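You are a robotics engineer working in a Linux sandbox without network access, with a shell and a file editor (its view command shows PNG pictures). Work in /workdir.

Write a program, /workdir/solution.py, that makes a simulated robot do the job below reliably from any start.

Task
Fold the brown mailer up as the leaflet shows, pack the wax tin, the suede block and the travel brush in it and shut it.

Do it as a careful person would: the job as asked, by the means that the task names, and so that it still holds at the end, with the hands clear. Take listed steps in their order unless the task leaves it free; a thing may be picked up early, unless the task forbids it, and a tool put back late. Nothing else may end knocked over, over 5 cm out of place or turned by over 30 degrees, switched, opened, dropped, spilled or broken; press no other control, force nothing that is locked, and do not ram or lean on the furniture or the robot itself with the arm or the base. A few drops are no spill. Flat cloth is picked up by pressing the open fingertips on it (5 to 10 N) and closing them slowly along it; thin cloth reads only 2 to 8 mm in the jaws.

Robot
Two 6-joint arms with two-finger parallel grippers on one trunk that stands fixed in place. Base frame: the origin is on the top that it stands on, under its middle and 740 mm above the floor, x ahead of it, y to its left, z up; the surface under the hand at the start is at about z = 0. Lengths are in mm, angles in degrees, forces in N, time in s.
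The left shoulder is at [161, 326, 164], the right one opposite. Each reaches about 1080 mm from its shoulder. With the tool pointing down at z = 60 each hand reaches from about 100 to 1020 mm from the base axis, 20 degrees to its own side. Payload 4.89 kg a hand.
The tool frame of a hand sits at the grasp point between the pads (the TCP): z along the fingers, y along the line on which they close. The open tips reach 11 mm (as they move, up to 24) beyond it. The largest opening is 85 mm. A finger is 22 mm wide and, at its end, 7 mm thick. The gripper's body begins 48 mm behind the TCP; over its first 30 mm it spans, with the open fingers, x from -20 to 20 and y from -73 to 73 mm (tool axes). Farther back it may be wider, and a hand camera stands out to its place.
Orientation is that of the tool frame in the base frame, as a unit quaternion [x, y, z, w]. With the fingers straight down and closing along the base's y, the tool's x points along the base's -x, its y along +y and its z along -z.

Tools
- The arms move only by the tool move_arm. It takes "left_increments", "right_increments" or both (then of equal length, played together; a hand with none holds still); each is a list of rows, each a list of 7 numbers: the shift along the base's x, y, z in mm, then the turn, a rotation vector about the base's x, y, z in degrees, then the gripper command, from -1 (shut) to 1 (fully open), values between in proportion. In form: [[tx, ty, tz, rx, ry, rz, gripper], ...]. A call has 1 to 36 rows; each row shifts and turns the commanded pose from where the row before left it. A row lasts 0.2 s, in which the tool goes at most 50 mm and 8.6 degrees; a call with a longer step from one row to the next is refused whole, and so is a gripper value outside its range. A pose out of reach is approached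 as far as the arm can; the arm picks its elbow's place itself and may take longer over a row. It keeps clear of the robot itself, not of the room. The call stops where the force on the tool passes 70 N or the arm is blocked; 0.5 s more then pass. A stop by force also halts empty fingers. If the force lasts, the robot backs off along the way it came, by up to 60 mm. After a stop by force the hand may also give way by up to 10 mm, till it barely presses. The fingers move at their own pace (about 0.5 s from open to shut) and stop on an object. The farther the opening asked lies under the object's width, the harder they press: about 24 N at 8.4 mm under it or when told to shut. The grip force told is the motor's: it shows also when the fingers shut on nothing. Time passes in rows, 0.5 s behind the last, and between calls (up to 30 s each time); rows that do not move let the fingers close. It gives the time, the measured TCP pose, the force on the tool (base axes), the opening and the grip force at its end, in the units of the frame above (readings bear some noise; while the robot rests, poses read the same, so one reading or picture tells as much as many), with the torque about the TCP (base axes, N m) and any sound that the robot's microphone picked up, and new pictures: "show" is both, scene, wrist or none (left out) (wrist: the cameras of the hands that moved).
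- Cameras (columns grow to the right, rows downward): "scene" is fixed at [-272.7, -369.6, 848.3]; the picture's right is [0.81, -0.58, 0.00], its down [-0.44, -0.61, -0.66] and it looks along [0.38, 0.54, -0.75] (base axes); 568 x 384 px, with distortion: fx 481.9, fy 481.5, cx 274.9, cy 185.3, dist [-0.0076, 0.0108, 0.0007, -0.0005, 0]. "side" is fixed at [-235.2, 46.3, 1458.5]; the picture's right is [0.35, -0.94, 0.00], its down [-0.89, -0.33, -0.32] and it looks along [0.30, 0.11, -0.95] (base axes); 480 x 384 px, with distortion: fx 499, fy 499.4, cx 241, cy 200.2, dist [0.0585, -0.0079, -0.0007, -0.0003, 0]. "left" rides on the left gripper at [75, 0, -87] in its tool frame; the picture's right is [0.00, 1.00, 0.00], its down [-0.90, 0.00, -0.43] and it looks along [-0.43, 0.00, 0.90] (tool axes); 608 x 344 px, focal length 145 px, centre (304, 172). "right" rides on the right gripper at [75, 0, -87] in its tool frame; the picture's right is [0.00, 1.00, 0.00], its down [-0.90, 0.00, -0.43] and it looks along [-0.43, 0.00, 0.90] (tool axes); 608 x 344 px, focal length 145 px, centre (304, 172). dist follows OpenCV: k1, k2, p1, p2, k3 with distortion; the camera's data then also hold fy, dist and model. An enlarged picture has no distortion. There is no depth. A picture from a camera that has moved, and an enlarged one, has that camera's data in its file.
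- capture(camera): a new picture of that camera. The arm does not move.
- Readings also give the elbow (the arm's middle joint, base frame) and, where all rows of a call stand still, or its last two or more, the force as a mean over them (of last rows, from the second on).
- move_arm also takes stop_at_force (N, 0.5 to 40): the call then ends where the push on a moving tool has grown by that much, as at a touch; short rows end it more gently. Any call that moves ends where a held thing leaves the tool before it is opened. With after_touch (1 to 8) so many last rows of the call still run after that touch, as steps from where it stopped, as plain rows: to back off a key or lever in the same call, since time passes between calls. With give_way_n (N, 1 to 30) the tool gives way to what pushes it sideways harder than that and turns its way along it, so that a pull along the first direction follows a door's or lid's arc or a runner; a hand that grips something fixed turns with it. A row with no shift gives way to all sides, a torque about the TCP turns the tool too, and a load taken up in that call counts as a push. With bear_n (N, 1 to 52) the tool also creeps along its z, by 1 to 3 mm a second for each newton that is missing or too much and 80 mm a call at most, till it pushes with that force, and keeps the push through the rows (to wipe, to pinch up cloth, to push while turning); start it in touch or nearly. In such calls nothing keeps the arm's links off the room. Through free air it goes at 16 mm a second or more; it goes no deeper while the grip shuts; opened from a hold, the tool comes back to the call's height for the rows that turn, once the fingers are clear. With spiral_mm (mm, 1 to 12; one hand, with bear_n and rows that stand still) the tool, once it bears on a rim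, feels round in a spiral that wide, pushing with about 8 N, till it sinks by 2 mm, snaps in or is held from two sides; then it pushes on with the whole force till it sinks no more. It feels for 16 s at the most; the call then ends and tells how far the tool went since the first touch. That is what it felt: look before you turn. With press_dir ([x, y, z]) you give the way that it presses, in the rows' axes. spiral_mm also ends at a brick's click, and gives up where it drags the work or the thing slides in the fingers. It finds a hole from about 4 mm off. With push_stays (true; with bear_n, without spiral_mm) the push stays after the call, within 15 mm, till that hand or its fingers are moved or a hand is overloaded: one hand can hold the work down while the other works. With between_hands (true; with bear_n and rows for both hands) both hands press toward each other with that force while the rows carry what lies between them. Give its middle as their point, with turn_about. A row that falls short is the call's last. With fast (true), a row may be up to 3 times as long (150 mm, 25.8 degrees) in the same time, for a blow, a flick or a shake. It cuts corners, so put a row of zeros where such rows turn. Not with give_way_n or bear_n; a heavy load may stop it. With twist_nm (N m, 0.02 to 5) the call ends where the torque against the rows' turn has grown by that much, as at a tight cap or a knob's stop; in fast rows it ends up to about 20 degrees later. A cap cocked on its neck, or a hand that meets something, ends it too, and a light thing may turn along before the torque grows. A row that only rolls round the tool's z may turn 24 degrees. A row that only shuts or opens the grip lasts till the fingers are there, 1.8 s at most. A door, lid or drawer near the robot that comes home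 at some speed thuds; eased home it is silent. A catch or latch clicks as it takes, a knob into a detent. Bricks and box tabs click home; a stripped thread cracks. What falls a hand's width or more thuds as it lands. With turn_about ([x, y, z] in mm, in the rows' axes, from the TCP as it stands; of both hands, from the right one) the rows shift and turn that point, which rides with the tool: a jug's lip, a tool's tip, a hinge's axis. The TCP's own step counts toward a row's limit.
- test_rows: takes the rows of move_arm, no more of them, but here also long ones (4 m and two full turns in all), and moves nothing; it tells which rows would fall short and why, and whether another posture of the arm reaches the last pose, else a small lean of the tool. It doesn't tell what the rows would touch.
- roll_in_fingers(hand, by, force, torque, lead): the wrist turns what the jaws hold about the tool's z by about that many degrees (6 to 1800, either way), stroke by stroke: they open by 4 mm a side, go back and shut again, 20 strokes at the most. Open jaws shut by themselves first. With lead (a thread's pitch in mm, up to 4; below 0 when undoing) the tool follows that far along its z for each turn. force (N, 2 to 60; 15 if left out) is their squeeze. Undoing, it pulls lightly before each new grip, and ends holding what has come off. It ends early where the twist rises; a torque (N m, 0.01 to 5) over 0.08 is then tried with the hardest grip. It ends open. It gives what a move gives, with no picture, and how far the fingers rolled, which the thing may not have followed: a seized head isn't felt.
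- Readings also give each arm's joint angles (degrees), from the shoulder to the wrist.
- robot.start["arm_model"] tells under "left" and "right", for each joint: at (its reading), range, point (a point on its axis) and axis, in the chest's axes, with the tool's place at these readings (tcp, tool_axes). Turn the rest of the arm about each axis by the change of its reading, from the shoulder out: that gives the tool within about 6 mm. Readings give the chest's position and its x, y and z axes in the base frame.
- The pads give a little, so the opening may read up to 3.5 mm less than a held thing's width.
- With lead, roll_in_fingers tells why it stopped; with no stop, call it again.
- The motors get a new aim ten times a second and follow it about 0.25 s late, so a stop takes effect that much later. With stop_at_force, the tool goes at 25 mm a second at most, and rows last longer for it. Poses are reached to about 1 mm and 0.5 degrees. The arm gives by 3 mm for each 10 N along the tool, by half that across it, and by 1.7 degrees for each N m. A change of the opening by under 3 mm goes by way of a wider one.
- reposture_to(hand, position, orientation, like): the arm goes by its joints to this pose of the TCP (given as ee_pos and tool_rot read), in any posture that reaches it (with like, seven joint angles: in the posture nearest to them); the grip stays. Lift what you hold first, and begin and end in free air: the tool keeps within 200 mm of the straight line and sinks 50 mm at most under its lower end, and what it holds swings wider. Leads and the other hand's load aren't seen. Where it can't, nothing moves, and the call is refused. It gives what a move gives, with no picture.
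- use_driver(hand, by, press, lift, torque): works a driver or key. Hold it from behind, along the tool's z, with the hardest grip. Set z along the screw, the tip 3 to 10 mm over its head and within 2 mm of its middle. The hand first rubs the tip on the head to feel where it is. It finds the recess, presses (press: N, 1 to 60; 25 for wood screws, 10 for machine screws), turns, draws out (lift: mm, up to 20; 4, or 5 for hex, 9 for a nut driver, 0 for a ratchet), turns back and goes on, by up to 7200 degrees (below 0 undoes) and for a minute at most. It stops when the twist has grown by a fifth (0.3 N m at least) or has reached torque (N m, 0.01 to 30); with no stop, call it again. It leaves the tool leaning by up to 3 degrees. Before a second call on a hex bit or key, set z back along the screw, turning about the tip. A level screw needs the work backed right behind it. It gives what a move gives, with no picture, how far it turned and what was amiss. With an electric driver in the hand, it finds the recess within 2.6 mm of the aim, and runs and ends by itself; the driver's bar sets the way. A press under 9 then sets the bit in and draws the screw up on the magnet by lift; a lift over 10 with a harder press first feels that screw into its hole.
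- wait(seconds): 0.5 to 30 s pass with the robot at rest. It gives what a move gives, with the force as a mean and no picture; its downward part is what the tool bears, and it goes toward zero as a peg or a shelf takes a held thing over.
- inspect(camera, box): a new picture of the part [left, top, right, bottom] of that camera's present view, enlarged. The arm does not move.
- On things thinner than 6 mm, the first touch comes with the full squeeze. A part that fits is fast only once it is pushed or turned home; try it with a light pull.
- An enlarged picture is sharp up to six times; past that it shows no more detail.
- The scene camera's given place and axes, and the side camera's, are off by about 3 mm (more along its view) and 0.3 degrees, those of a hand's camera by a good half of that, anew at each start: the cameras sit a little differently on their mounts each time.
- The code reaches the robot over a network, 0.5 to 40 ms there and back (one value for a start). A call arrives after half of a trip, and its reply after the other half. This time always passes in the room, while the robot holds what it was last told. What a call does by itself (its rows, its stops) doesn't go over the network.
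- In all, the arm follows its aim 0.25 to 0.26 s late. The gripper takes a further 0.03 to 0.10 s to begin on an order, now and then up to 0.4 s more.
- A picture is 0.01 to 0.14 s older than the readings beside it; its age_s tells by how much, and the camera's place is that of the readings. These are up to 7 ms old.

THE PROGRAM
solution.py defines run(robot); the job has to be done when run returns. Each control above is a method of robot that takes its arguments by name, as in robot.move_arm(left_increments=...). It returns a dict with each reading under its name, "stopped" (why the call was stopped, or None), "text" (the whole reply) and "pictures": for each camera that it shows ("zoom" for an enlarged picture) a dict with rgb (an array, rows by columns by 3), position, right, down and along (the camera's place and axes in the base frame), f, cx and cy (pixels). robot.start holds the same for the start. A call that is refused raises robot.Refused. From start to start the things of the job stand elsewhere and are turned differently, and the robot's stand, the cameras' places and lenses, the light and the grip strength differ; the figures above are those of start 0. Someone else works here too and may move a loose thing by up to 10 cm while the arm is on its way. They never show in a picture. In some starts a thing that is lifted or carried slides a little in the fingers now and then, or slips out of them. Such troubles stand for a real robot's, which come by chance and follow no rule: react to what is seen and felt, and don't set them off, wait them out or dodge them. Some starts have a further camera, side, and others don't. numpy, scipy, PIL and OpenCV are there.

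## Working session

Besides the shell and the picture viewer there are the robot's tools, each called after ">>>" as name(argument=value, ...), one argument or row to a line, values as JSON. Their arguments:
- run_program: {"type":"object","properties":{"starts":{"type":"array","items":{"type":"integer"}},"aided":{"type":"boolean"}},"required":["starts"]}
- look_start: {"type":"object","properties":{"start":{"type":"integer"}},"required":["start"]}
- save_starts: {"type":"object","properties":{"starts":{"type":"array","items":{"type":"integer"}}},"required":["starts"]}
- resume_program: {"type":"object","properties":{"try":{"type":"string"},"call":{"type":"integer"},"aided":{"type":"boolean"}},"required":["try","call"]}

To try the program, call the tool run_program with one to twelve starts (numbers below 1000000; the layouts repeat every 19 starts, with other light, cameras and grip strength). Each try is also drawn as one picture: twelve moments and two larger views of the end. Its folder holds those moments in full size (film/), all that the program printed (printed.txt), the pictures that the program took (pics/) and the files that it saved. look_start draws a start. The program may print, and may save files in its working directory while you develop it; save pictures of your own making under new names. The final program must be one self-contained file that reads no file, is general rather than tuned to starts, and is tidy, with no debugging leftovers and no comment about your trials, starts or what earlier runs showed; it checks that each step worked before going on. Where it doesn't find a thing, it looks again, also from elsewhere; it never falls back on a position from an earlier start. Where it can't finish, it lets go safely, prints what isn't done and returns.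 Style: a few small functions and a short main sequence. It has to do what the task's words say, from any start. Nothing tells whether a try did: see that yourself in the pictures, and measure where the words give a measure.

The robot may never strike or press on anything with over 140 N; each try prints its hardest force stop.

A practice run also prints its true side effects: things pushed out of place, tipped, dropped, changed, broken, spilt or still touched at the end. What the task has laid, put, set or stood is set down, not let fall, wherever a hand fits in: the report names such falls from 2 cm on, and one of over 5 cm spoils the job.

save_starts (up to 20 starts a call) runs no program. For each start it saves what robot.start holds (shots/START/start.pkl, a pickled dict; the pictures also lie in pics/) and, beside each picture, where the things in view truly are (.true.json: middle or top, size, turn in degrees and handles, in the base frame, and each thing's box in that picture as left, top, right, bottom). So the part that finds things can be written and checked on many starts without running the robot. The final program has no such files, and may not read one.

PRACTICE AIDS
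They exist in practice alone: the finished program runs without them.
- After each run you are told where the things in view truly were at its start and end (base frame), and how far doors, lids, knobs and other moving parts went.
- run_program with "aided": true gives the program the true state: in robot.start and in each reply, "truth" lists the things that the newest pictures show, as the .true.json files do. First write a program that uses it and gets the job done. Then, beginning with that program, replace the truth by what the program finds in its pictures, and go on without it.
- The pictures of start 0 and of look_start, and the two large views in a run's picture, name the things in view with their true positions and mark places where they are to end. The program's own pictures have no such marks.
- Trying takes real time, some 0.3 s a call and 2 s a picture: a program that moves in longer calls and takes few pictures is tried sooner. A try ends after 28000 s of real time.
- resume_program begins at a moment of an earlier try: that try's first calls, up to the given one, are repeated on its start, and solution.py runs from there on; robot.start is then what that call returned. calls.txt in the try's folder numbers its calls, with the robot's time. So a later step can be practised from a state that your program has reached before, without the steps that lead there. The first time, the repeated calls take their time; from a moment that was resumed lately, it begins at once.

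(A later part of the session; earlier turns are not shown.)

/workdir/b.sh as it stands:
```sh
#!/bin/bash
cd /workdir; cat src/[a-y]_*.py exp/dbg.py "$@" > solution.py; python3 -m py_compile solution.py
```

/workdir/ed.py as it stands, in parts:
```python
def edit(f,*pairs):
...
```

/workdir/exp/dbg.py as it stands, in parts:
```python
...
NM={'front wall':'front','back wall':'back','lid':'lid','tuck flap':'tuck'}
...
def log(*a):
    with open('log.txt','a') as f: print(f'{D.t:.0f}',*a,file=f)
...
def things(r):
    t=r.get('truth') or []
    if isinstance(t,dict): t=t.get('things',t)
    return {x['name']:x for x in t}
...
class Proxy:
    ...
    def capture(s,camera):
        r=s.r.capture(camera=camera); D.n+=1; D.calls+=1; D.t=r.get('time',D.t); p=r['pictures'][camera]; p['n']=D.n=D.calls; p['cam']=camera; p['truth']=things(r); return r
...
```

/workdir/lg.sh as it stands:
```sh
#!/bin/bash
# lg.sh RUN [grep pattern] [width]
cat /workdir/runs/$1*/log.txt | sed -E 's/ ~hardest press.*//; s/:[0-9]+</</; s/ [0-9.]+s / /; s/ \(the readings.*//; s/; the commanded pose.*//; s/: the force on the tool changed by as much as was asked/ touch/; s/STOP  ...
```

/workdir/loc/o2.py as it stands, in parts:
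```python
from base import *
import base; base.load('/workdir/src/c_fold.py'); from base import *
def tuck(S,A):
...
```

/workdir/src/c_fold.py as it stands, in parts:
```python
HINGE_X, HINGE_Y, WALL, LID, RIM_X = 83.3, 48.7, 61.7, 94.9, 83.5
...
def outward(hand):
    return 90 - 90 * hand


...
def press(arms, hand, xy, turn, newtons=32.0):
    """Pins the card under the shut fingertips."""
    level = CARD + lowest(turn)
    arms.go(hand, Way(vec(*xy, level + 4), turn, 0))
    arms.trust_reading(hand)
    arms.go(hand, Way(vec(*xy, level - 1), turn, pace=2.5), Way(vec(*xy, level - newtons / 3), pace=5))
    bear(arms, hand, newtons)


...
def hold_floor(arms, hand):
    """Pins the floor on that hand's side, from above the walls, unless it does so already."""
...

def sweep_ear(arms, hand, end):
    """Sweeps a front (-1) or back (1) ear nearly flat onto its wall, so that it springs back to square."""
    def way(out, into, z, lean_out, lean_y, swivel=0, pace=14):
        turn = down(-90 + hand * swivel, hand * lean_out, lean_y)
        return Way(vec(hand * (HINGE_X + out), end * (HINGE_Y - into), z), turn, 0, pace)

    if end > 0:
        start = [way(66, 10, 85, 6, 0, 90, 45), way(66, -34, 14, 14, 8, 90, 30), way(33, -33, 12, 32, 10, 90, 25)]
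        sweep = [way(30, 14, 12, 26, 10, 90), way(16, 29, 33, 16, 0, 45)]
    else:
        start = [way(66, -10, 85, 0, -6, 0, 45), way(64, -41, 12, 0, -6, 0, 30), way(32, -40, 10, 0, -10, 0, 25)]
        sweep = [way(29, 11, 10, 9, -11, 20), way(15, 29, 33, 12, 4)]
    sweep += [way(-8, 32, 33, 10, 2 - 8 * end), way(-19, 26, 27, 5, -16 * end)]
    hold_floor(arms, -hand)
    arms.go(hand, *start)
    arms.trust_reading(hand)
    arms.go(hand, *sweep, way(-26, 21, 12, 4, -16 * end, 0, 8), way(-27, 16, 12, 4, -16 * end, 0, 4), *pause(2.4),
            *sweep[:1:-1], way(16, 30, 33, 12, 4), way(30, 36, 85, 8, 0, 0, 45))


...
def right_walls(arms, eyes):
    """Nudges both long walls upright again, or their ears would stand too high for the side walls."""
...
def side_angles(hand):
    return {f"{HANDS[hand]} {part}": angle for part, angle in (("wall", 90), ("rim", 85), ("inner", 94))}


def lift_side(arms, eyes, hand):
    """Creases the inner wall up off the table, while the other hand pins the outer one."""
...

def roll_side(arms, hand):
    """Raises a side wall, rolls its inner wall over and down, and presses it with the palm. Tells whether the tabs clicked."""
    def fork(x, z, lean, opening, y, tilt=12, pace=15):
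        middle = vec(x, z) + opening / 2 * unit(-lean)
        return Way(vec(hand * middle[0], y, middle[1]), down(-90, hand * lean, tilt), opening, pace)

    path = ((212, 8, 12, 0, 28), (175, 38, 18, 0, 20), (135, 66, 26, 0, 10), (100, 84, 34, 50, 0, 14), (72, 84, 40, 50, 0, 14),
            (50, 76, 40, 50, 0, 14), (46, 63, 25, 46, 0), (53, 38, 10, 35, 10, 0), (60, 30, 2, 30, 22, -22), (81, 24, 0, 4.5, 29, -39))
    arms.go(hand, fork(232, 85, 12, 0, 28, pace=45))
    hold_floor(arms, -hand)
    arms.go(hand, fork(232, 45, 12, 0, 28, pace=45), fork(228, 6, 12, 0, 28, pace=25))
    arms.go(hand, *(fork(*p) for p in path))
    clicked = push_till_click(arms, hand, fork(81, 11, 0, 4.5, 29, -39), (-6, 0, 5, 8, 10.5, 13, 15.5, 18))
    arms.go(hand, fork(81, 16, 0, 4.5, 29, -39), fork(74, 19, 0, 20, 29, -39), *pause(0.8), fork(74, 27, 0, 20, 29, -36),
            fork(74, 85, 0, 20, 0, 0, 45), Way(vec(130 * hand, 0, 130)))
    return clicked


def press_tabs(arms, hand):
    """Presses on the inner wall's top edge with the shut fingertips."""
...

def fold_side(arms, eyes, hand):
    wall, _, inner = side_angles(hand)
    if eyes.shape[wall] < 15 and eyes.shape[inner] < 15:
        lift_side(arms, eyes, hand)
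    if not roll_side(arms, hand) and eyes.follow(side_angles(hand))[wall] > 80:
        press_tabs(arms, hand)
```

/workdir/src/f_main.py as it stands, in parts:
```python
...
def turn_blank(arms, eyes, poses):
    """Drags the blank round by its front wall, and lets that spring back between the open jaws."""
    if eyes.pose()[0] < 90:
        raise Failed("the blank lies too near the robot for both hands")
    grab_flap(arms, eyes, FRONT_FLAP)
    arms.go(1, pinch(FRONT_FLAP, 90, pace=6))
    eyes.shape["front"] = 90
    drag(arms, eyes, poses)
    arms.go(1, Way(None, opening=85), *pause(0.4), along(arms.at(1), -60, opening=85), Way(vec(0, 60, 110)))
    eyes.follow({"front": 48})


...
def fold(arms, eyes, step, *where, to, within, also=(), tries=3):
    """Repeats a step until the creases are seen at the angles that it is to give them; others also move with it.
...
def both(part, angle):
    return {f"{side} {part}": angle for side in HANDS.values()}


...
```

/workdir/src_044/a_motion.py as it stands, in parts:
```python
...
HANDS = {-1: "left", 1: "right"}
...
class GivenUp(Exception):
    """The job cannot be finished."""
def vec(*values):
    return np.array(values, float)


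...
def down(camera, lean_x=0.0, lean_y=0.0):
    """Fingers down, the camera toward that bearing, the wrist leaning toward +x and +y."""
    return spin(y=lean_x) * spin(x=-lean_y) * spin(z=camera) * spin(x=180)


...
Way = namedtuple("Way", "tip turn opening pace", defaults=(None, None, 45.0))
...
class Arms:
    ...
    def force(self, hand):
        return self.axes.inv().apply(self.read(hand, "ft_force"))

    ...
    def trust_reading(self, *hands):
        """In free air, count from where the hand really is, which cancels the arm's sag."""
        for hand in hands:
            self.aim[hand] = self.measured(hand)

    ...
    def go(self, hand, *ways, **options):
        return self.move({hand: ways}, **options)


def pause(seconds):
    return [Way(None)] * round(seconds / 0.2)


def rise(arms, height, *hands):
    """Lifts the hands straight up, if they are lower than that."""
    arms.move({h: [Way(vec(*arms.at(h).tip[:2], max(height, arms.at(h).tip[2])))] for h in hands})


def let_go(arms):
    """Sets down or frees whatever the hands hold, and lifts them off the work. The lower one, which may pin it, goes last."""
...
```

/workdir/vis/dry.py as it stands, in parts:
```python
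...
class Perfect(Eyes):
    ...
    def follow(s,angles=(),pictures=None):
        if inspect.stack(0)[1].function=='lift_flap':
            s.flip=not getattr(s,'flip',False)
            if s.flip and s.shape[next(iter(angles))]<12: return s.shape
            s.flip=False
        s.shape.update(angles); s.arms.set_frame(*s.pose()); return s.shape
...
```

```bash
cd /workdir && grep -hE 'SEE turn_blank' runs/0{3[5-9],4[0-4],50}_start*/log.txt 2>/dev/null | cut -c1-150; grep -hE 'c[0-9]+ press:[0-9]+<' runs/0{44,50}_start*/log.txt | grep -v 'F\[[-0-9 ]* [2-3][0-9]\]$' | grep -oE ' e\[[^]]*\]' | tr -d 'e[]' | awk '$3<0{print int($3)}' | sort -n | uniq -c
cat > exp/front.py <<'EOF'

import os
START=int(os.getcwd().split('start')[-1])
def peek(tag,arms):
    T={}
    for c in('left','right'): T.update(things(arms.robot.r.capture(camera=c)))
    P={NM[n[13:]]:t['now'] for n,t in T.items() if 'now' in t and n[13:] in NM}
    log('PEEK',tag,[P.get(k) for k in('front','back','right front ear','left front ear')],arms.force(1).round(),arms.force(-1).round())
def fold_tray(arms,eyes):
    fold(arms, eyes, fold_back_wall, to={"back": 81, "lid": -38}, within=14, also={"tuck": 40, **both("back ear", -12)}, tries=4)
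    fold(arms, eyes, fold_front_wall, to={"front": 88}, within=14, also=both("front ear", -15))
    for hand in (1, -1):
        fold(arms, eyes, fold_ears, hand, to={f"{HANDS[hand]} {wall} ear": 90 for wall in ("front", "back")}, within=20)
    front = lambda y, z, pace=45: Way(vec(40, y, z), down(-90), 0, pace)
    hold_floor(arms, -1)
    for out in {321:(-66,-76),340:(-72,-84)}[START]:
        arms.go(1, front(-20, 85), front(-30,42,20), front(out,42,8), *pause(2)); peek(('out',out),arms)
        arms.go(1, front(-30,42,20), front(-20,90)); peek('left',arms)
        for y,hold in ((-58,1),(-58,8),(-54,2),(-50,2),(-46,4)):
            arms.go(1, front(-98, 90), front(-98, 35), front(y, 42, 10), *pause(hold)); peek(('push',y,hold),arms)
            arms.go(1, front(-80, 42), front(-80, 90)); peek('   free',arms)
    raise GivenUp('exp')
EOF
./b.sh exp/front.py
```

```text
128 SEE turn_blank:1272<fetch_blank p73 [185 82 209] 174/308 1.3s err[ 2.4  1.3 -0.2] front=48(48)
157 SEE turn_blank:1272<fetch_blank p92 [182 87 209] 265/301 1.1s err[ 2.4 -0.3 -0. ] front=51(50)
106 SEE turn_blank:1283<fetch_blank p59 [185 81 210] 255/310 0.8s err[ 1.4  0.4 -0.1] front=49(49)
201 SEE turn_blank:1348<fetch_blank p100 [139 86 209] 234/292 0.9s err[ 2.5 -1.2  0.2] front=51(48)
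241 SEE turn_blank:1362<fetch_blank p116 [140 85 210] 231/269 1.0s err[ 2.7 -1.   0.3] front=49(49)
99 SEE turn_blank:1362<fetch_blank p57 [186 86 209] 257/267 1.0s err[ 1.8 -1.9 -0.4] front=46(48)
126 SEE turn_blank:1362<fetch_blank p67 [179 82 208] 177/238 0.9s err[ 3.8  1.3 -0.4] front=49(50)
95 SEE turn_blank:1395<fetch_blank p54 [183 92 209] 208/234 1.1s err[ 2.2 -4.   0.1] front=51(51)
284 SEE turn_blank:1423<fetch_blank p144 [143 86 209] 208/266 0.9s err[-1.3 -1.9 -0. ] front=49(48)
98 SEE turn_blank:1423<fetch_blank p57 [185 85 209] 198/262 0.8s err[ 1.8  2.2 -0. ] front=48(49)
216 SEE turn_blank:1423<fetch_blank p107 [180 88 210] 260/274 1.0s err[ 3.4 -0.9  0.4] front=48(50)
97 SEE turn_blank:1426<fetch_blank p57 [184 84 209] 201/262 0.8s err[1.8 2.2 0. ] front=48(49)
106 SEE turn_blank:1426<fetch_blank p59 [185 82 209] 231/266 0.9s err[ 0.6  2.3 -0.1] front=46(49)
95 SEE turn_blank:1462<fetch_blank p58 [182 83 209] 251/268 1.0s err[ 1.4  0.5 -0.2] front=44(48)
106 SEE turn_blank:1462<fetch_blank p59 [182 88 209] 250/266 1.2s err[ 2.9 -1.8 -0. ] front=50(50)
120 SEE turn_blank:1462<fetch_blank p69 [185 90 209] 184/213 0.8s err[ 1.7 -2.9 -0.2] front=79(50)
238 SEE turn_blank:1462<fetch_blank p121 [134 80 209] 220/263 1.2s err[1.9 0.6 0.1] front=45(48)
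      5 -3
      5 -2
      7 -1
      2 0
```

>>> run_program(
  starts=[321,340],
  aided=true,
)

```text
start 321: the program ran to its end; ended at 325 s after 199 calls; force stops 0; side effects: none; picture: runs/051_start321/film.png
truly, at the start (base frame, mm): brown mailer middle [170.0, -51.0, 1.0], turned -98.0 degrees; wax tin middle [170.0, -331.0, 9.0], turned -122.0 degrees; brown mailer inside top [174.0, -51.0, 2.0], turned -98.0 degrees; suede block middle [19.0, 195.0, 8.0], turned 42.0 degrees; travel brush middle [317.0, -308.0, 11.0], turned 89.0 degrees; brown mailer tuck flap middle [401.0, -85.0, 1.0], turned to -0.0 degrees (shut 90.0, open 0.0); brown mailer lid middle [326.0, -74.0, 1.0], turned to -0.0 degrees (shut 90.0, open 0.0); brown mailer left lid wing middle [342.0, 25.0, 1.0], turned to 0.0 degrees (shut 90.0, open 0.0); brown mailer right lid wing middle [312.0, -173.0, 1.0], turned to 0.0 degrees (shut 90.0, open 0.0); brown mailer back wall middle [249.0, -63.0, 1.0], turned to -0.0 degrees (shut 90.0, open 0.0); brown mailer left back ear middle [262.0, 41.0, 1.0], turned to 0.0 degrees (shut 90.0, open 0.0); brown mailer right back ear middle [232.0, -166.0, 1.0], turned to 0.0 degrees (shut 90.0, open 0.0); brown mailer left outer wall middle [187.0, 65.0, 1.0], turned to -0.0 degrees (shut 90.0, open 0.0); brown mailer left wall top middle [192.0, 98.0, 1.0], turned to -0.0 degrees (shut 90.0, open 0.0); brown mailer left inner wall middle [197.0, 130.0, 1.0], turned to -0.0 degrees (shut 90.0, open 0.0); brown mailer right outer wall middle [153.0, -167.0, 1.0], turned to -0.0 degrees (shut 90.0, open 0.0)
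truly, at the end (base frame, mm): brown mailer middle [249.0, -16.0, 1.0], turned -80.0 degrees; wax tin middle [420.0, -242.0, 9.0], turned 118.0 degrees; brown mailer inside top [253.0, -16.0, 2.0], turned -80.0 degrees; suede block middle [19.0, 195.0, 8.0], turned 42.0 degrees; travel brush middle [317.0, -308.0, 11.0], turned 89.0 degrees; brown mailer left front ear middle [205.0, 60.0, 32.0], turned to 91.3 degrees (shut 90.0, open 0.0); brown mailer left back ear middle [274.0, 73.0, 36.0], turned to 88.2 degrees (shut 90.0, open 0.0); brown mailer front wall middle [199.0, -25.0, 32.0], turned to 84.4 degrees (shut 90.0, open 0.0); brown mailer left lid wing middle [343.0, 102.0, 83.0], turned to 0.2 degrees (shut 90.0, open 0.0); brown mailer lid middle [360.0, 3.0, 82.0], turned to -39.3 degrees (shut 90.0, open 0.0); brown mailer back wall middle [308.0, -6.0, 30.0], turned to 69.0 degrees (shut 90.0, open 0.0); brown mailer right front ear middle [234.0, -103.0, 32.0], turned to 90.8 degrees (shut 90.0, open 0.0); brown mailer left outer wall middle [230.0, 99.0, 1.0], turned to 0.0 degrees (shut 90.0, open 0.0); brown mailer left wall top middle [224.0, 132.0, 1.0], turned to -0.0 degrees (shut 90.0, open 0.0); brown mailer tuck flap middle [411.0, 11.0, 132.0], turned to 37.7 degrees (shut 90.0, open 0.0); brown mailer right back ear middle [302.0, -92.0, 36.0], turned to 90.1 degrees (shut 90.0, open 0.0)
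truly, parts that move: brown mailer tuck flap turns from 90 (shut) to 0 (open) degrees: -0 at the start, -0 to 59.3 on the way, 37.7 at the end; brown mailer lid turns from 90 (shut) to 0 (open) degrees: -0 at the start, -76.6 to 4.2 on the way, -39.3 at the end; brown mailer left lid wing turns from 90 (shut) to 0 (open) degrees: 0 at the start, 0 to 0.2 on the way, 0.2 at the end; brown mailer right lid wing turns from 90 (shut) to 0 (open) degrees: 0 at the start, 0 to 0.4 on the way, 0.4 at the end; brown mailer back wall turns from 90 (shut) to 0 (open) degrees: -0 at the start, -0.1 to 150.7 on the way, 69 at the end; brown mailer left back ear turns from 90 (shut) to 0 (open) degrees: 0 at the start, -29.2 to 146.7 on the way, 88.2 at the end; brown mailer right back ear turns from 90 (shut) to 0 (open) degrees: 0 at the start, -29.2 to 150.4 on the way, 90.1 at the end; brown mailer left outer wall turns from 90 (shut) to 0 (open) degrees: -0 at the start, -0 to 0.3 on the way, 0 at the end
Not finished: exp

start 340: the program ran to its end; ended at 325 s after 199 calls; force stops 0; side effects: none; picture: runs/051_start340/film.png
truly, at the start (base frame, mm): brown mailer middle [170.0, -51.0, 1.0], turned -98.0 degrees; wax tin middle [170.0, -331.0, 9.0], turned -122.0 degrees; brown mailer inside top [174.0, -51.0, 2.0], turned -98.0 degrees; suede block middle [19.0, 195.0, 8.0], turned 42.0 degrees; travel brush middle [317.0, -308.0, 11.0], turned 89.0 degrees; brown mailer tuck flap middle [401.0, -85.0, 1.0], turned to -0.0 degrees (shut 90.0, open 0.0); brown mailer lid middle [326.0, -74.0, 1.0], turned to -0.0 degrees (shut 90.0, open 0.0); brown mailer left lid wing middle [342.0, 25.0, 1.0], turned to 0.0 degrees (shut 90.0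, open 0.0); brown mailer back wall middle [249.0, -62.0, 1.0], turned to -0.0 degrees (shut 90.0, open 0.0); brown mailer right lid wing middle [312.0, -173.0, 1.0], turned to 0.0 degrees (shut 90.0, open 0.0); brown mailer left back ear middle [262.0, 41.0, 1.0], turned to 0.0 degrees (shut 90.0, open 0.0); brown mailer right back ear middle [232.0, -166.0, 1.0], turned to 0.0 degrees (shut 90.0, open 0.0); brown mailer left outer wall middle [187.0, 65.0, 1.0], turned to -0.0 degrees (shut 90.0, open 0.0); brown mailer left wall top middle [192.0, 98.0, 1.0], turned to -0.0 degrees (shut 90.0, open 0.0); brown mailer right outer wall middle [153.0, -167.0, 1.0], turned to -0.0 degrees (shut 90.0, open 0.0); brown mailer left inner wall middle [197.0, 130.0, 1.0], turned to -0.0 degrees (shut 90.0, open 0.0)
truly, at the end (base frame, mm): brown mailer middle [253.0, -16.0, 1.0], turned -81.0 degrees; wax tin middle [421.0, -239.0, 9.0], turned 89.0 degrees; brown mailer inside top [257.0, -15.0, 2.0], turned -81.0 degrees; suede block middle [19.0, 195.0, 8.0], turned 42.0 degrees; travel brush middle [317.0, -308.0, 11.0], turned 89.0 degrees; brown mailer left front ear middle [210.0, 61.0, 32.0], turned to 92.8 degrees (shut 90.0, open 0.0); brown mailer left back ear middle [280.0, 73.0, 36.0], turned to 88.1 degrees (shut 90.0, open 0.0); brown mailer front wall middle [202.0, -24.0, 31.0], turned to 84.0 degrees (shut 90.0, open 0.0); brown mailer left lid wing middle [350.0, 100.0, 82.0], turned to 0.2 degrees (shut 90.0, open 0.0); brown mailer lid middle [365.0, 1.0, 82.0], turned to -38.5 degrees (shut 90.0, open 0.0); brown mailer back wall middle [312.0, -7.0, 30.0], turned to 67.9 degrees (shut 90.0, open 0.0); brown mailer right front ear middle [235.0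, -102.0, 32.0], turned to 93.3 degrees (shut 90.0, open 0.0); brown mailer left outer wall middle [235.0, 100.0, 1.0], turned to 0.0 degrees (shut 90.0, open 0.0); brown mailer left wall top middle [230.0, 133.0, 1.0], turned to -0.0 degrees (shut 90.0, open 0.0); brown mailer tuck flap middle [416.0, 9.0, 131.0], turned to 37.8 degrees (shut 90.0, open 0.0); brown mailer right back ear middle [305.0, -93.0, 36.0], turned to 89.4 degrees (shut 90.0, open 0.0)
truly, parts that move: brown mailer tuck flap turns from 90 (shut) to 0 (open) degrees: -0 at the start, -0 to 59 on the way, 37.8 at the end; brown mailer lid turns from 90 (shut) to 0 (open) degrees: -0 at the start, -74.9 to 4.3 on the way, -38.5 at the end; brown mailer left lid wing turns from 90 (shut) to 0 (open) degrees: 0 at the start, 0 to 0.3 on the way, 0.2 at the end; brown mailer back wall turns from 90 (shut) to 0 (open) degrees: -0 at the start, -0.1 to 149.1 on the way, 67.9 at the end; brown mailer right lid wing turns from 90 (shut) to 0 (open) degrees: 0 at the start, 0 to 0.4 on the way, 0.4 at the end; brown mailer left back ear turns from 90 (shut) to 0 (open) degrees: 0 at the start, -27.3 to 146.5 on the way, 88.1 at the end; brown mailer right back ear turns from 90 (shut) to 0 (open) degrees: 0 at the start, -27.3 to 148.8 on the way, 89.4 at the end; brown mailer left outer wall turns from 90 (shut) to 0 (open) degrees: -0 at the start, -0 to 0.1 on the way, 0 at the end
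Not finished: exp
```

```bash
cd /workdir; for s in 321 340; do echo == $s; ./lg.sh 051_start$s 'PEEK|FAILED|STOP' 150; done
```

```text
== 321
36   c15 lower<set_down R[153 276 8] e[3. 1.2 9.3] o51.6 STOP row 5 (right hand) touch
243 PEEK ('out', -66) [55.2, 68.2, 90.9, 91.4] [-0.  0.  1.] [-1. -2. 22.]
245 PEEK left [70.7, 68.2, 90.9, 91.4] [ 1. -0. -0.] [-1. -2. 22.]
248 PEEK ('push', -58, 1) [92.2, 68.2, 90.9, 91.4] [ 1. -4. -0.] [-1. -1. 22.]
249 PEEK    free [88.5, 68.2, 90.9, 91.4] [ 0. -0.  0.] [-1. -0. 22.]
260 PEEK ('push', -58, 8) [92.2, 68.2, 90.9, 91.4] [ 1. -2.  0.] [-2. -1. 22.]
261 PEEK    free [88.5, 68.2, 90.9, 91.4] [-0.  0.  0.] [-2. -0. 23.]
266 PEEK ('push', -54, 2) [92.2, 68.4, 90.9, 91.3] [ 4. -4.  1.] [-2.  2. 21.]
267 PEEK    free [88.5, 68.4, 90.9, 91.3] [-0. -0. -1.] [-1.  2. 22.]
271 PEEK ('push', -50, 2) [92.2, 68.6, 90.9, 91.3] [ 0. -5.  2.] [-1.  2. 21.]
272 PEEK    free [88.5, 68.6, 90.9, 91.3] [ 0.  0. -0.] [-1.  1. 21.]
278 PEEK ('push', -46, 4) [92.2, 68.9, 90.9, 91.3] [ 0. -4.  0.] [-2.  2. 22.]
280 PEEK    free [88.5, 68.9, 90.9, 91.3] [ 0. -1.  0.] [-2.  2. 22.]
284 PEEK ('out', -76) [42.3, 68.9, 90.9, 91.3] [-0. -0.  1.] [-2.  3. 20.]
286 PEEK left [66.7, 68.9, 90.9, 91.3] [-0.  0.  0.] [-2.  3. 22.]
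290 PEEK ('push', -58, 1) [82.1, 68.9, 90.9, 91.3] [ 0. -0.  0.] [-2.  2. 21.]
291 PEEK    free [82.1, 68.9, 90.9, 91.3] [-0.  0.  1.] [-1.  1. 22.]
301 PEEK ('push', -58, 8) [82.1, 68.9, 90.9, 91.3] [ 0. -0. -1.] [-1.  2. 22.]
303 PEEK    free [82.1, 68.9, 90.9, 91.3] [ 0.  0. -0.] [-2.  2. 21.]
307 PEEK ('push', -54, 2) [84.9, 68.9, 90.9, 91.3] [-0.  1.  0.] [-1.  1. 21.]
308 PEEK    free [84.4, 68.9, 90.9, 91.3] [ 0.  0. -1.] [-2.  1. 21.]
312 PEEK ('push', -50, 2) [87.6, 68.9, 90.8, 91.3] [ 0. -0.  0.] [-0.  2. 22.]
313 PEEK    free [84.4, 68.9, 90.8, 91.3] [-0.  0. -0.] [-1.  2. 21.]
320 PEEK ('push', -46, 4) [92.2, 68.9, 90.8, 91.3] [-0. -3.  1.] [-1.  1. 21.]
321 PEEK    free [84.4, 68.9, 90.8, 91.3] [ 0. -0. -1.] [-2.  1. 22.]
== 340
37   c15 lower<set_down R[151 277 10] e[1.8 1.3 9.8] o50.7 STOP row 5 (right hand) touch
244 PEEK ('out', -72) [49.7, 67.3, 93.4, 92.9] [0. 1. 1.] [-3. -4. 23.]
245 PEEK left [70.3, 67.3, 93.4, 92.9] [ 1. -1. -1.] [-3. -4. 23.]
248 PEEK ('push', -58, 1) [92.4, 67.4, 93.4, 92.9] [ 1. -1. -0.] [-2. -4. 23.]
250 PEEK    free [87.9, 67.4, 93.4, 92.9] [-0. -0.  1.] [-2. -4. 23.]
260 PEEK ('push', -58, 8) [92.4, 67.4, 93.4, 92.9] [ 1. -1. -0.] [-1. -3. 23.]
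262 PEEK    free [87.9, 67.4, 93.4, 92.8] [0. 0. 0.] [-2. -2. 22.]
266 PEEK ('push', -54, 2) [92.4, 67.5, 93.3, 92.8] [ 1. -5.  1.] [-1. -1. 22.]
267 PEEK    free [87.9, 67.5, 93.3, 92.8] [ 1. -0.  1.] [-2.  0. 22.]
271 PEEK ('push', -50, 2) [92.4, 67.6, 93.3, 92.8] [ 1. -5.  2.] [-3.  3. 20.]
272 PEEK    free [87.9, 67.6, 93.3, 92.8] [ 1.  1. -0.] [-2.  3. 20.]
279 PEEK ('push', -46, 4) [92.4, 67.8, 93.3, 92.8] [ 1. -4.  2.] [-2.  4. 21.]
280 PEEK    free [87.9, 67.8, 93.3, 92.8] [1. 0. 0.] [-2.  4. 21.]
285 PEEK ('out', -84) [42.6, 67.8, 93.3, 92.8] [-1.  0.  1.] [-2.  3. 21.]
286 PEEK left [66.4, 67.8, 93.3, 92.8] [1. 0. 0.] [-1.  4. 21.]
290 PEEK ('push', -58, 1) [82.8, 67.8, 93.3, 92.8] [0. 0. 0.] [-2.  2. 22.]
291 PEEK    free [82.8, 67.8, 93.3, 92.8] [-0. -0. -0.] [-2.  3. 20.]
302 PEEK ('push', -58, 8) [82.8, 67.8, 93.3, 92.8] [-0.  1. -0.] [-2.  1. 20.]
303 PEEK    free [82.8, 67.8, 93.3, 92.8] [-0. -0.  0.] [-0.  2. 21.]
307 PEEK ('push', -54, 2) [86.2, 67.8, 93.3, 92.8] [ 0. -0.  0.] [-1.  2. 21.]
308 PEEK    free [84.0, 67.8, 93.3, 92.8] [ 0. -0. -0.] [-1.  2. 22.]
312 PEEK ('push', -50, 2) [90.0, 67.8, 93.3, 92.8] [ 1.  0. -1.] [-1.  2. 20.]
314 PEEK    free [84.0, 67.8, 93.3, 92.8] [1. 0. 0.] [-2.  2. 21.]
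320 PEEK ('push', -46, 4) [92.4, 67.9, 93.3, 92.8] [ 0. -4. -0.] [-1.  3. 20.]
321 PEEK    free [84.0, 67.9, 93.3, 92.8] [-0. -1. -0.] [-1.  3. 20.]
```

```bash
cd /workdir && PYTHONPATH=. python3 - <<'EOF'
from ed import edit
edit('c_fold.py',
('''    arms.go(hand, Way(vec(*xy, level + 4), turn, 0))
    arms.trust_reading(hand)
    arms.go(hand, Way(vec(*xy, level - 1), turn, pace=2.5),''',
'''    arms.go(hand, Way(vec(*xy, level + 9), turn, 0))
    arms.trust_reading(hand)
    arms.go(hand, Way(vec(*xy, level + 4), turn), Way(vec(*xy, level - 1), pace=2.5),'''),
('''def sweep_ear(arms, hand, end):''',
'''def hold_front_wall(arms, hand):
    """Pins the floor on that hand's side with the front wall between the jaws, which keeps that upright."""
    grip = Way(vec(42 * hand, -HINGE_Y, 14), down(outward(hand), 14 * hand), 50, 15)
    rise(arms, 85, *HANDS)
    arms.go(hand, grip._replace(tip=vec(60 * hand, -HINGE_Y - 6, 85), pace=45))
    arms.trust_reading(hand)
    arms.go(hand, grip, Way(None, opening=0), *pause(0.4))
    press(arms, hand, grip.tip[:2], grip.turn, 25)


def sweep_ear(arms, hand, end):'''),
('''def roll_side(arms, hand):''','''def roll_side(arms, hand, hold):'''),
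('''    hold_floor(arms, -hand)
    arms.go(hand, fork(232, 45''','''    hold(arms, -hand)
    arms.go(hand, fork(232, 45'''),
(('def fold_side(arms, eyes, hand):',None),
'''def fold_side(arms, eyes, hand):
    """A side wall that has sprung back may have ridden on the ear of a leaning front wall, so that is held the next time."""
    wall, _, inner = side_angles(hand)
    sprung_back = eyes.shape[wall] > 15
    if not sprung_back and eyes.shape[inner] < 15:
        lift_side(arms, eyes, hand)
    clicked = roll_side(arms, hand, hold_front_wall if sprung_back else hold_floor)
    if sprung_back:
        let_go(arms)
    if not clicked and eyes.follow(side_angles(hand))[wall] > 80:
        press_tabs(arms, hand)
'''))
edit('f_main.py',('''    eyes.follow({"front": 48})
''','''    eyes.shape["front"] = 49
    eyes.follow()
'''))
EOF
cat > exp/front.py <<'EOF'

import os
START=int(os.getcwd().split('start')[-1])
def peek(tag,arms):
    T={}
    for c in('left','right'): T.update(things(arms.robot.r.capture(camera=c)))
    P={NM[n[13:]]:t['now'] for n,t in T.items() if 'now' in t and n[13:] in NM}
    log('PEEK',tag,[P.get(k) for k in('front','back','right wall','right rim','left wall','left rim')],arms.force(1).round(),arms.force(-1).round())
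OUT={321:(-82,30),340:(-90,22),359:None}[START]
_roll=roll_side
def roll_side(arms,hand,hold):
    if OUT: r=_roll(arms,hand,hold)
    else: r=_roll(arms,hand,hold_front_wall); let_go(arms)
    peek(('rolled',r),arms); return r
def fold_tray(arms,eyes):
    fold(arms, eyes, fold_back_wall, to={"back": 81, "lid": -38}, within=14, also={"tuck": 40, **both("back ear", -12)}, tries=4)
    fold(arms, eyes, fold_front_wall, to={"front": 88}, within=14, also=both("front ear", -15))
    for hand in (1, -1):
        fold(arms, eyes, fold_ears, hand, to={f"{HANDS[hand]} {wall} ear": 90 for wall in ("front", "back")}, within=20)
    front = lambda y, z, pace=45: Way(vec(40, y, z), down(-90), 0, pace)
    hold_floor(arms, -1)
    if OUT:
        arms.go(1, front(-20, 85), front(-30,42,20), front(*OUT,8), *pause(2)); peek('out',arms)
        arms.go(1, front(-30,42,20), front(-20,90)); peek('left',arms)
    right_walls(arms,eyes); eyes.follow({"back": 82, "front": 85}); eyes.shape.update(back=82,front=89,lid=-36); peek('righted',arms)
    for hand in (1, -1):
        fold(arms, eyes, fold_side, hand, to=side_angles(hand), within=14)
    raise GivenUp('exp')
EOF
./b.sh exp/front.py; cat src/b_spot.py
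```

```text
def oblong(length, width, middle=0.0):
    return np.array(both_halves((length / 2, -width / 2), (length / 2, width / 2))) + (middle, 0)


def disc(radius):
    return np.array([radius * unit(a) for a in range(0, 360, 15)])


# A mark on an item: its colour map, its outlines on the top, how far it runs down the sides,
# the contrast that other things reach too, and by how much the mark usually exceeds that.
Mark = namedtuple("Mark", "colour outlines depth stray usual")
# An item, with its place in the box, whether it lies across the box there, and the lean of the hand that packs it.
Item = namedtuple("Item", "size outline marks place across lean")
BLOCK_ENDS = [oblong(13, 27, x) for x in (-22.5, 22.5)]
ITEMS = {
    "wax tin": Item((52, 52, 17), disc(26), [Mark("red", [disc(26)], 8, 0, 0.25), Mark("light", [disc(20)], 0, 0, 0.6)], (19, -13), False, 0),
    "suede block": Item((58, 27, 16), oblong(58, 27), [Mark("blue", [oblong(32, 27)], 16, 0, 0.4), Mark("light", BLOCK_ENDS, 0, 0, 0.3)], (16, 30.5), False, -10),
    "travel brush": Item((80, 28, 22), oblong(80, 28), [Mark("orange", [oblong(80, 28)], 14, 0.18, 0.45)], (-32, 3.5), True, 0),
}


class Area:
    """A rectangle of the table, cut into square cells."""

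    def __init__(self, low, high, cell):
        self.cell = cell
        self.xy = np.dstack(np.meshgrid(np.arange(low[0], high[0], cell), np.arange(low[1], high[1], cell)))

    def seen(self, picture, colour, z):
        """One of a picture's colour maps as it would look from straight above, for things at that height."""
        return sample(picture[colour], pixels(picture, in_view(picture, np.insert(self.xy, 2, z, axis=2))))

    def distance(self, point):
        return np.linalg.norm(self.xy - point[:2], axis=2)

    def clearance(self, mask):
        """Each cell's distance to the nearest marked one."""
        return np.minimum(cv2.distanceTransform(np.uint8(mask == 0), cv2.DIST_L2, 5), 1000) * self.cell

    def marked(self, outlines):
        mask = np.zeros(self.xy.shape[:2], np.uint8)
        for outline in outlines:
            cv2.fillPoly(mask, [np.int32(8 * (outline[:, :2] - self.xy[0, 0]) / self.cell)], 1, shift=3)
        return mask


def placed(outline, x, y, yaw):
    return outline[:, :2] @ [unit(yaw), unit(yaw + 90)] + (x, y)


def stencil(outlines, cell, beside=(), spared=()):
    """A filter for the contrast of outlines with their surroundings. What is beside them counts as part, unless it is spared."""
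    half = cell * np.ceil((np.abs(np.vstack([*outlines, *beside, *spared])).max() + 12) / cell)
    square = Area((-half, -half), (half + cell / 2,) * 2, cell)
    inside = square.marked(outlines) | square.marked(beside) & ~square.marked(spared)
    around = (square.clearance(inside) <= 5 + cell) & (inside == 0)
    return np.float32(inside / inside.sum() - around / around.sum())


def best_match(area, yaws, score):
    """The highest of score(yaw) over the area, and its x, y and yaw."""
    peaks = [(cv2.minMaxLoc(score(yaw)), yaw) for yaw in yaws]
    (_, value, _, (column, row)), yaw = max(peaks, key=lambda peak: peak[0][1])
    return value, vec(*area.xy[row, column], yaw)


def spot_blank(pictures):
    area, outlines = Area((-250, -600), (650, 600), 5), folded(flat(0, 0, 0), CORNERS)
    card = sum(area.seen(p, "card", CARD) for p in pictures) / len(pictures)
    return best_match(area, range(0, 360, 4), lambda yaw: cv2.filter2D(card, -1, stencil([placed(o, 0, 0, yaw) for o in outlines], area.cell)))


def spot_item(item, pictures, area, allowed, yaws, near=None):
    """How clearly the pictures show that item in an area, and where. Told a place near it, it also reckons with its sides."""
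    top, eye = item.size[2], pictures[0]["position"]

    def contrast(seen, yaw, outlines, depth):
        outlines = [placed(o, 0, 0, yaw) for o in outlines]
        sides = [] if near is None else [o + (eye[:2] - near[:2] - o) * d / (eye[2] - top + d) for o in outlines for d in np.linspace(0, depth, 6)]
        return cv2.filter2D(seen, -1, stencil(outlines, area.cell, sides, [placed(item.outline, 0, 0, yaw)]))

    def score(yaw):
        marks = [(contrast(seen, yaw, outlines, depth) - stray) / usual for seen, (_, outlines, depth, stray, usual) in zip(maps, item.marks)]
        return np.maximum(marks, 0).prod(axis=0) ** (1 / len(marks)) * allowed

    maps = [sum(area.seen(p, mark.colour, top) for p in pictures) / len(pictures) for mark in item.marks]
    return best_match(area, [0] if item.size[0] == item.size[1] else yaws, score)
```

>>> run_program(
  starts=[321,340,359],
  aided=true,
)

```text
start 321: the program ran to its end; ended at 412 s after 249 calls; force stops 0; side effects: none; picture: runs/052_start321/film.png
truly, at the start (base frame, mm): brown mailer middle [170.0, -51.0, 1.0], turned -98.0 degrees; wax tin middle [170.0, -331.0, 9.0], turned -122.0 degrees; brown mailer inside top [174.0, -51.0, 2.0], turned -98.0 degrees; suede block middle [19.0, 195.0, 8.0], turned 42.0 degrees; travel brush middle [317.0, -308.0, 11.0], turned 89.0 degrees; brown mailer tuck flap middle [401.0, -85.0, 1.0], turned to -0.0 degrees (shut 90.0, open 0.0); brown mailer lid middle [326.0, -74.0, 1.0], turned to -0.0 degrees (shut 90.0, open 0.0); brown mailer left lid wing middle [342.0, 25.0, 1.0], turned to 0.0 degrees (shut 90.0, open 0.0); brown mailer right lid wing middle [312.0, -173.0, 1.0], turned to 0.0 degrees (shut 90.0, open 0.0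); brown mailer back wall middle [249.0, -63.0, 1.0], turned to -0.0 degrees (shut 90.0, open 0.0); brown mailer left back ear middle [262.0, 41.0, 1.0], turned to 0.0 degrees (shut 90.0, open 0.0); brown mailer right back ear middle [232.0, -166.0, 1.0], turned to 0.0 degrees (shut 90.0, open 0.0); brown mailer left outer wall middle [187.0, 65.0, 1.0], turned to -0.0 degrees (shut 90.0, open 0.0); brown mailer left wall top middle [192.0, 98.0, 1.0], turned to -0.0 degrees (shut 90.0, open 0.0); brown mailer left inner wall middle [197.0, 130.0, 1.0], turned to -0.0 degrees (shut 90.0, open 0.0); brown mailer right outer wall middle [153.0, -167.0, 1.0], turned to -0.0 degrees (shut 90.0, open 0.0)
truly, at the end (base frame, mm): brown mailer middle [247.0, -16.0, 1.0], turned -83.0 degrees; wax tin middle [421.0, -242.0, 9.0], turned 117.0 degrees; brown mailer inside top [251.0, -15.0, 2.0], turned -83.0 degrees; suede block middle [19.0, 195.0, 8.0], turned 42.0 degrees; travel brush middle [317.0, -308.0, 11.0], turned 89.0 degrees; brown mailer right wall top middle [258.0, -99.0, 63.0], turned to 84.6 degrees (shut 90.0, open 0.0); brown mailer left wall top middle [236.0, 68.0, 63.0], turned to 85.5 degrees (shut 90.0, open 0.0); brown mailer right inner wall middle [257.0, -96.0, 33.0], turned to 94.8 degrees (shut 90.0, open 0.0); brown mailer right outer wall middle [258.0, -101.0, 32.0], turned to 89.2 degrees (shut 90.0, open 0.0); brown mailer left outer wall middle [236.0, 70.0, 32.0], turned to 89.2 degrees (shut 90.0, open 0.0); brown mailer right back ear middle [297.0, -94.0, 36.0], turned to 89.1 degrees (shut 90.0, open 0.0); brown mailer right front ear middle [204.0, -106.0, 37.0], turned to 89.5 degrees (shut 90.0, open 0.0); brown mailer left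 inner wall middle [236.0, 65.0, 33.0], turned to 93.8 degrees (shut 90.0, open 0.0); brown mailer left back ear middle [275.0, 72.0, 36.0], turned to 89.1 degrees (shut 90.0, open 0.0); brown mailer left front ear middle [183.0, 60.0, 37.0], turned to 89.1 degrees (shut 90.0, open 0.0); brown mailer left lid wing middle [346.0, 98.0, 82.0], turned to 0.2 degrees (shut 90.0, open 0.0)
truly, parts that move: brown mailer tuck flap turns from 90 (shut) to 0 (open) degrees: -0 at the start, -0 to 58.1 on the way, 40 at the end; brown mailer lid turns from 90 (shut) to 0 (open) degrees: -0 at the start, -74 to 4.1 on the way, -39.9 at the end; brown mailer left lid wing turns from 90 (shut) to 0 (open) degrees: 0 at the start, 0 to 0.2 on the way, 0.2 at the end; brown mailer right lid wing turns from 90 (shut) to 0 (open) degrees: 0 at the start, 0 to 0.4 on the way, 0.3 at the end; brown mailer back wall turns from 90 (shut) to 0 (open) degrees: -0 at the start, -0.1 to 148.4 on the way, 68.8 at the end; brown mailer left back ear turns from 90 (shut) to 0 (open) degrees: 0 at the start, -25.4 to 149.4 on the way, 89.1 at the end; brown mailer right back ear turns from 90 (shut) to 0 (open) degrees: 0 at the start, -25.4 to 146.5 on the way, 89.1 at the end; brown mailer left outer wall turns from 90 (shut) to 0 (open) degrees: -0 at the start, -0 to 90.4 on the way, 89.2 at the end
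Not finished: exp

start 340: the program ran to its end; ended at 353 s after 201 calls; force stops 0; side effects: none; picture: runs/052_start340/film.png
truly, at the start (base frame, mm): brown mailer middle [170.0, -51.0, 1.0], turned -98.0 degrees; wax tin middle [170.0, -331.0, 9.0], turned -122.0 degrees; brown mailer inside top [174.0, -51.0, 2.0], turned -98.0 degrees; suede block middle [19.0, 195.0, 8.0], turned 42.0 degrees; travel brush middle [317.0, -308.0, 11.0], turned 89.0 degrees; brown mailer tuck flap middle [401.0, -85.0, 1.0], turned to -0.0 degrees (shut 90.0, open 0.0); brown mailer lid middle [326.0, -74.0, 1.0], turned to -0.0 degrees (shut 90.0, open 0.0); brown mailer left lid wing middle [342.0, 25.0, 1.0], turned to 0.0 degrees (shut 90.0, open 0.0); brown mailer back wall middle [249.0, -62.0, 1.0], turned to -0.0 degrees (shut 90.0, open 0.0); brown mailer right lid wing middle [312.0, -173.0, 1.0], turned to 0.0 degrees (shut 90.0, open 0.0); brown mailer left back ear middle [262.0, 41.0, 1.0], turned to 0.0 degrees (shut 90.0, open 0.0); brown mailer right back ear middle [232.0, -166.0, 1.0], turned to 0.0 degrees (shut 90.0, open 0.0); brown mailer left outer wall middle [187.0, 65.0, 1.0], turned to -0.0 degrees (shut 90.0, open 0.0); brown mailer left wall top middle [192.0, 98.0, 1.0], turned to -0.0 degrees (shut 90.0, open 0.0); brown mailer right outer wall middle [153.0, -167.0, 1.0], turned to -0.0 degrees (shut 90.0, open 0.0); brown mailer left inner wall middle [197.0, 130.0, 1.0], turned to -0.0 degrees (shut 90.0, open 0.0)
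truly, at the end (base frame, mm): brown mailer middle [248.0, -18.0, 1.0], turned -87.0 degrees; wax tin middle [421.0, -239.0, 9.0], turned 89.0 degrees; brown mailer inside top [252.0, -18.0, 2.0], turned -87.0 degrees; suede block middle [19.0, 195.0, 8.0], turned 42.0 degrees; travel brush middle [317.0, -308.0, 11.0], turned 89.0 degrees; brown mailer right wall top middle [252.0, -102.0, 63.0], turned to 86.1 degrees (shut 90.0, open 0.0); brown mailer left wall top middle [244.0, 66.0, 63.0], turned to 86.8 degrees (shut 90.0, open 0.0); brown mailer left lid wing middle [333.0, 87.0, 97.0], turned to 0.2 degrees (shut 90.0, open 0.0); brown mailer right lid wing middle [342.0, -114.0, 97.0], turned to 0.3 degrees (shut 90.0, open 0.0); brown mailer lid middle [338.0, -14.0, 97.0], turned to -36.1 degrees (shut 90.0, open 0.0); brown mailer right inner wall middle [252.0, -99.0, 33.0], turned to 93.2 degrees (shut 90.0, open 0.0); brown mailer right outer wall middle [252.0, -104.0, 32.0], turned to 89.5 degrees (shut 90.0, open 0.0); brown mailer right back ear middle [284.0, -100.0, 33.0], turned to 89.3 degrees (shut 90.0, open 0.0); brown mailer left outer wall middle [244.0, 68.0, 32.0], turned to 89.5 degrees (shut 90.0, open 0.0); brown mailer left inner wall middle [244.0, 63.0, 33.0], turned to 92.5 degrees (shut 90.0, open 0.0); brown mailer right front ear middle [198.0, -104.0, 37.0], turned to 89.1 degrees (shut 90.0, open 0.0)
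truly, parts that move: brown mailer tuck flap turns from 90 (shut) to 0 (open) degrees: -0 at the start, -0 to 59.3 on the way, 40.5 at the end; brown mailer lid turns from 90 (shut) to 0 (open) degrees: -0 at the start, -75 to 4 on the way, -36.1 at the end; brown mailer left lid wing turns from 90 (shut) to 0 (open) degrees: 0 at the start, 0 to 0.3 on the way, 0.2 at the end; brown mailer back wall turns from 90 (shut) to 0 (open) degrees: -0 at the start, -0.1 to 149 on the way, 82.4 at the end; brown mailer right lid wing turns from 90 (shut) to 0 (open) degrees: 0 at the start, 0 to 0.4 on the way, 0.3 at the end; brown mailer left back ear turns from 90 (shut) to 0 (open) degrees: 0 at the start, -27 to 147 on the way, 89.3 at the end; brown mailer right back ear turns from 90 (shut) to 0 (open) degrees: 0 at the start, -27 to 149.1 on the way, 89.3 at the end; brown mailer left outer wall turns from 90 (shut) to 0 (open) degrees: -0 at the start, -0 to 90.4 on the way, 89.5 at the end
Not finished: exp

start 359: the program ran to its end; ended at 367 s after 208 calls; force stops 0; side effects: none; picture: runs/052_start359/film.png
truly, at the start (base frame, mm): brown mailer middle [170.0, -51.0, 1.0], turned -98.0 degrees; wax tin middle [170.0, -331.0, 9.0], turned -122.0 degrees; brown mailer inside top [174.0, -51.0, 2.0], turned -98.0 degrees; suede block middle [19.0, 195.0, 8.0], turned 42.0 degrees; travel brush middle [317.0, -308.0, 11.0], turned 89.0 degrees; brown mailer tuck flap middle [401.0, -85.0, 1.0], turned to -0.0 degrees (shut 90.0, open 0.0); brown mailer left lid wing middle [342.0, 25.0, 1.0], turned to 0.0 degrees (shut 90.0, open 0.0); brown mailer lid middle [326.0, -74.0, 1.0], turned to -0.0 degrees (shut 90.0, open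 0.0); brown mailer right lid wing middle [312.0, -173.0, 1.0], turned to 0.0 degrees (shut 90.0, open 0.0); brown mailer back wall middle [249.0, -63.0, 1.0], turned to -0.0 degrees (shut 90.0, open 0.0); brown mailer left back ear middle [262.0, 41.0, 1.0], turned to 0.0 degrees (shut 90.0, open 0.0); brown mailer right back ear middle [232.0, -166.0, 1.0], turned to 0.0 degrees (shut 90.0, open 0.0); brown mailer left outer wall middle [187.0, 65.0, 1.0], turned to -0.0 degrees (shut 90.0, open 0.0); brown mailer left wall top middle [192.0, 98.0, 1.0], turned to -0.0 degrees (shut 90.0, open 0.0); brown mailer left inner wall middle [197.0, 130.0, 1.0], turned to -0.0 degrees (shut 90.0, open 0.0)
truly, at the end (base frame, mm): brown mailer middle [242.0, -23.0, 1.0], turned -88.0 degrees; wax tin middle [421.0, -240.0, 9.0], turned 119.0 degrees; brown mailer inside top [246.0, -22.0, 2.0], turned -88.0 degrees; suede block middle [19.0, 195.0, 8.0], turned 42.0 degrees; travel brush middle [317.0, -308.0, 11.0], turned 89.0 degrees; brown mailer left wall top middle [239.0, 61.0, 63.0], turned to 86.9 degrees (shut 90.0, open 0.0); brown mailer right wall top middle [244.0, -106.0, 63.0], turned to 86.4 degrees (shut 90.0, open 0.0); brown mailer left lid wing middle [330.0, 81.0, 95.0], turned to 0.2 degrees (shut 90.0, open 0.0); brown mailer left outer wall middle [239.0, 63.0, 32.0], turned to 89.6 degrees (shut 90.0, open 0.0); brown mailer right inner wall middle [244.0, -103.0, 33.0], turned to 93.0 degrees (shut 90.0, open 0.0); brown mailer left inner wall middle [239.0, 58.0, 33.0], turned to 92.4 degrees (shut 90.0, open 0.0); brown mailer right outer wall middle [244.0, -109.0, 32.0], turned to 89.6 degrees (shut 90.0, open 0.0); brown mailer front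 wall middle [193.0, -24.0, 32.0], turned to 89.7 degrees (shut 90.0, open 0.0); brown mailer left back ear middle [270.0, 62.0, 33.0], turned to 89.4 degrees (shut 90.0, open 0.0); brown mailer left front ear middle [212.0, 60.0, 30.0], turned to 89.4 degrees (shut 90.0, open 0.0); brown mailer right back ear middle [276.0, -105.0, 33.0], turned to 89.6 degrees (shut 90.0, open 0.0)
truly, parts that move: brown mailer tuck flap turns from 90 (shut) to 0 (open) degrees: -0 at the start, -0 to 59 on the way, 39.9 at the end; brown mailer left lid wing turns from 90 (shut) to 0 (open) degrees: 0 at the start, 0 to 0.3 on the way, 0.2 at the end; brown mailer lid turns from 90 (shut) to 0 (open) degrees: -0 at the start, -77.9 to 3.9 on the way, -38.6 at the end; brown mailer right lid wing turns from 90 (shut) to 0 (open) degrees: 0 at the start, 0 to 0.5 on the way, 0.4 at the end; brown mailer back wall turns from 90 (shut) to 0 (open) degrees: -0 at the start, -0.1 to 150.6 on the way, 82.5 at the end; brown mailer left back ear turns from 90 (shut) to 0 (open) degrees: 0 at the start, -28.6 to 146.5 on the way, 89.4 at the end; brown mailer right back ear turns from 90 (shut) to 0 (open) degrees: 0 at the start, -28.6 to 146.4 on the way, 89.6 at the end; brown mailer left outer wall turns from 90 (shut) to 0 (open) degrees: -0 at the start, -0 to 90.4 on the way, 89.6 at the end
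Not finished: exp
```

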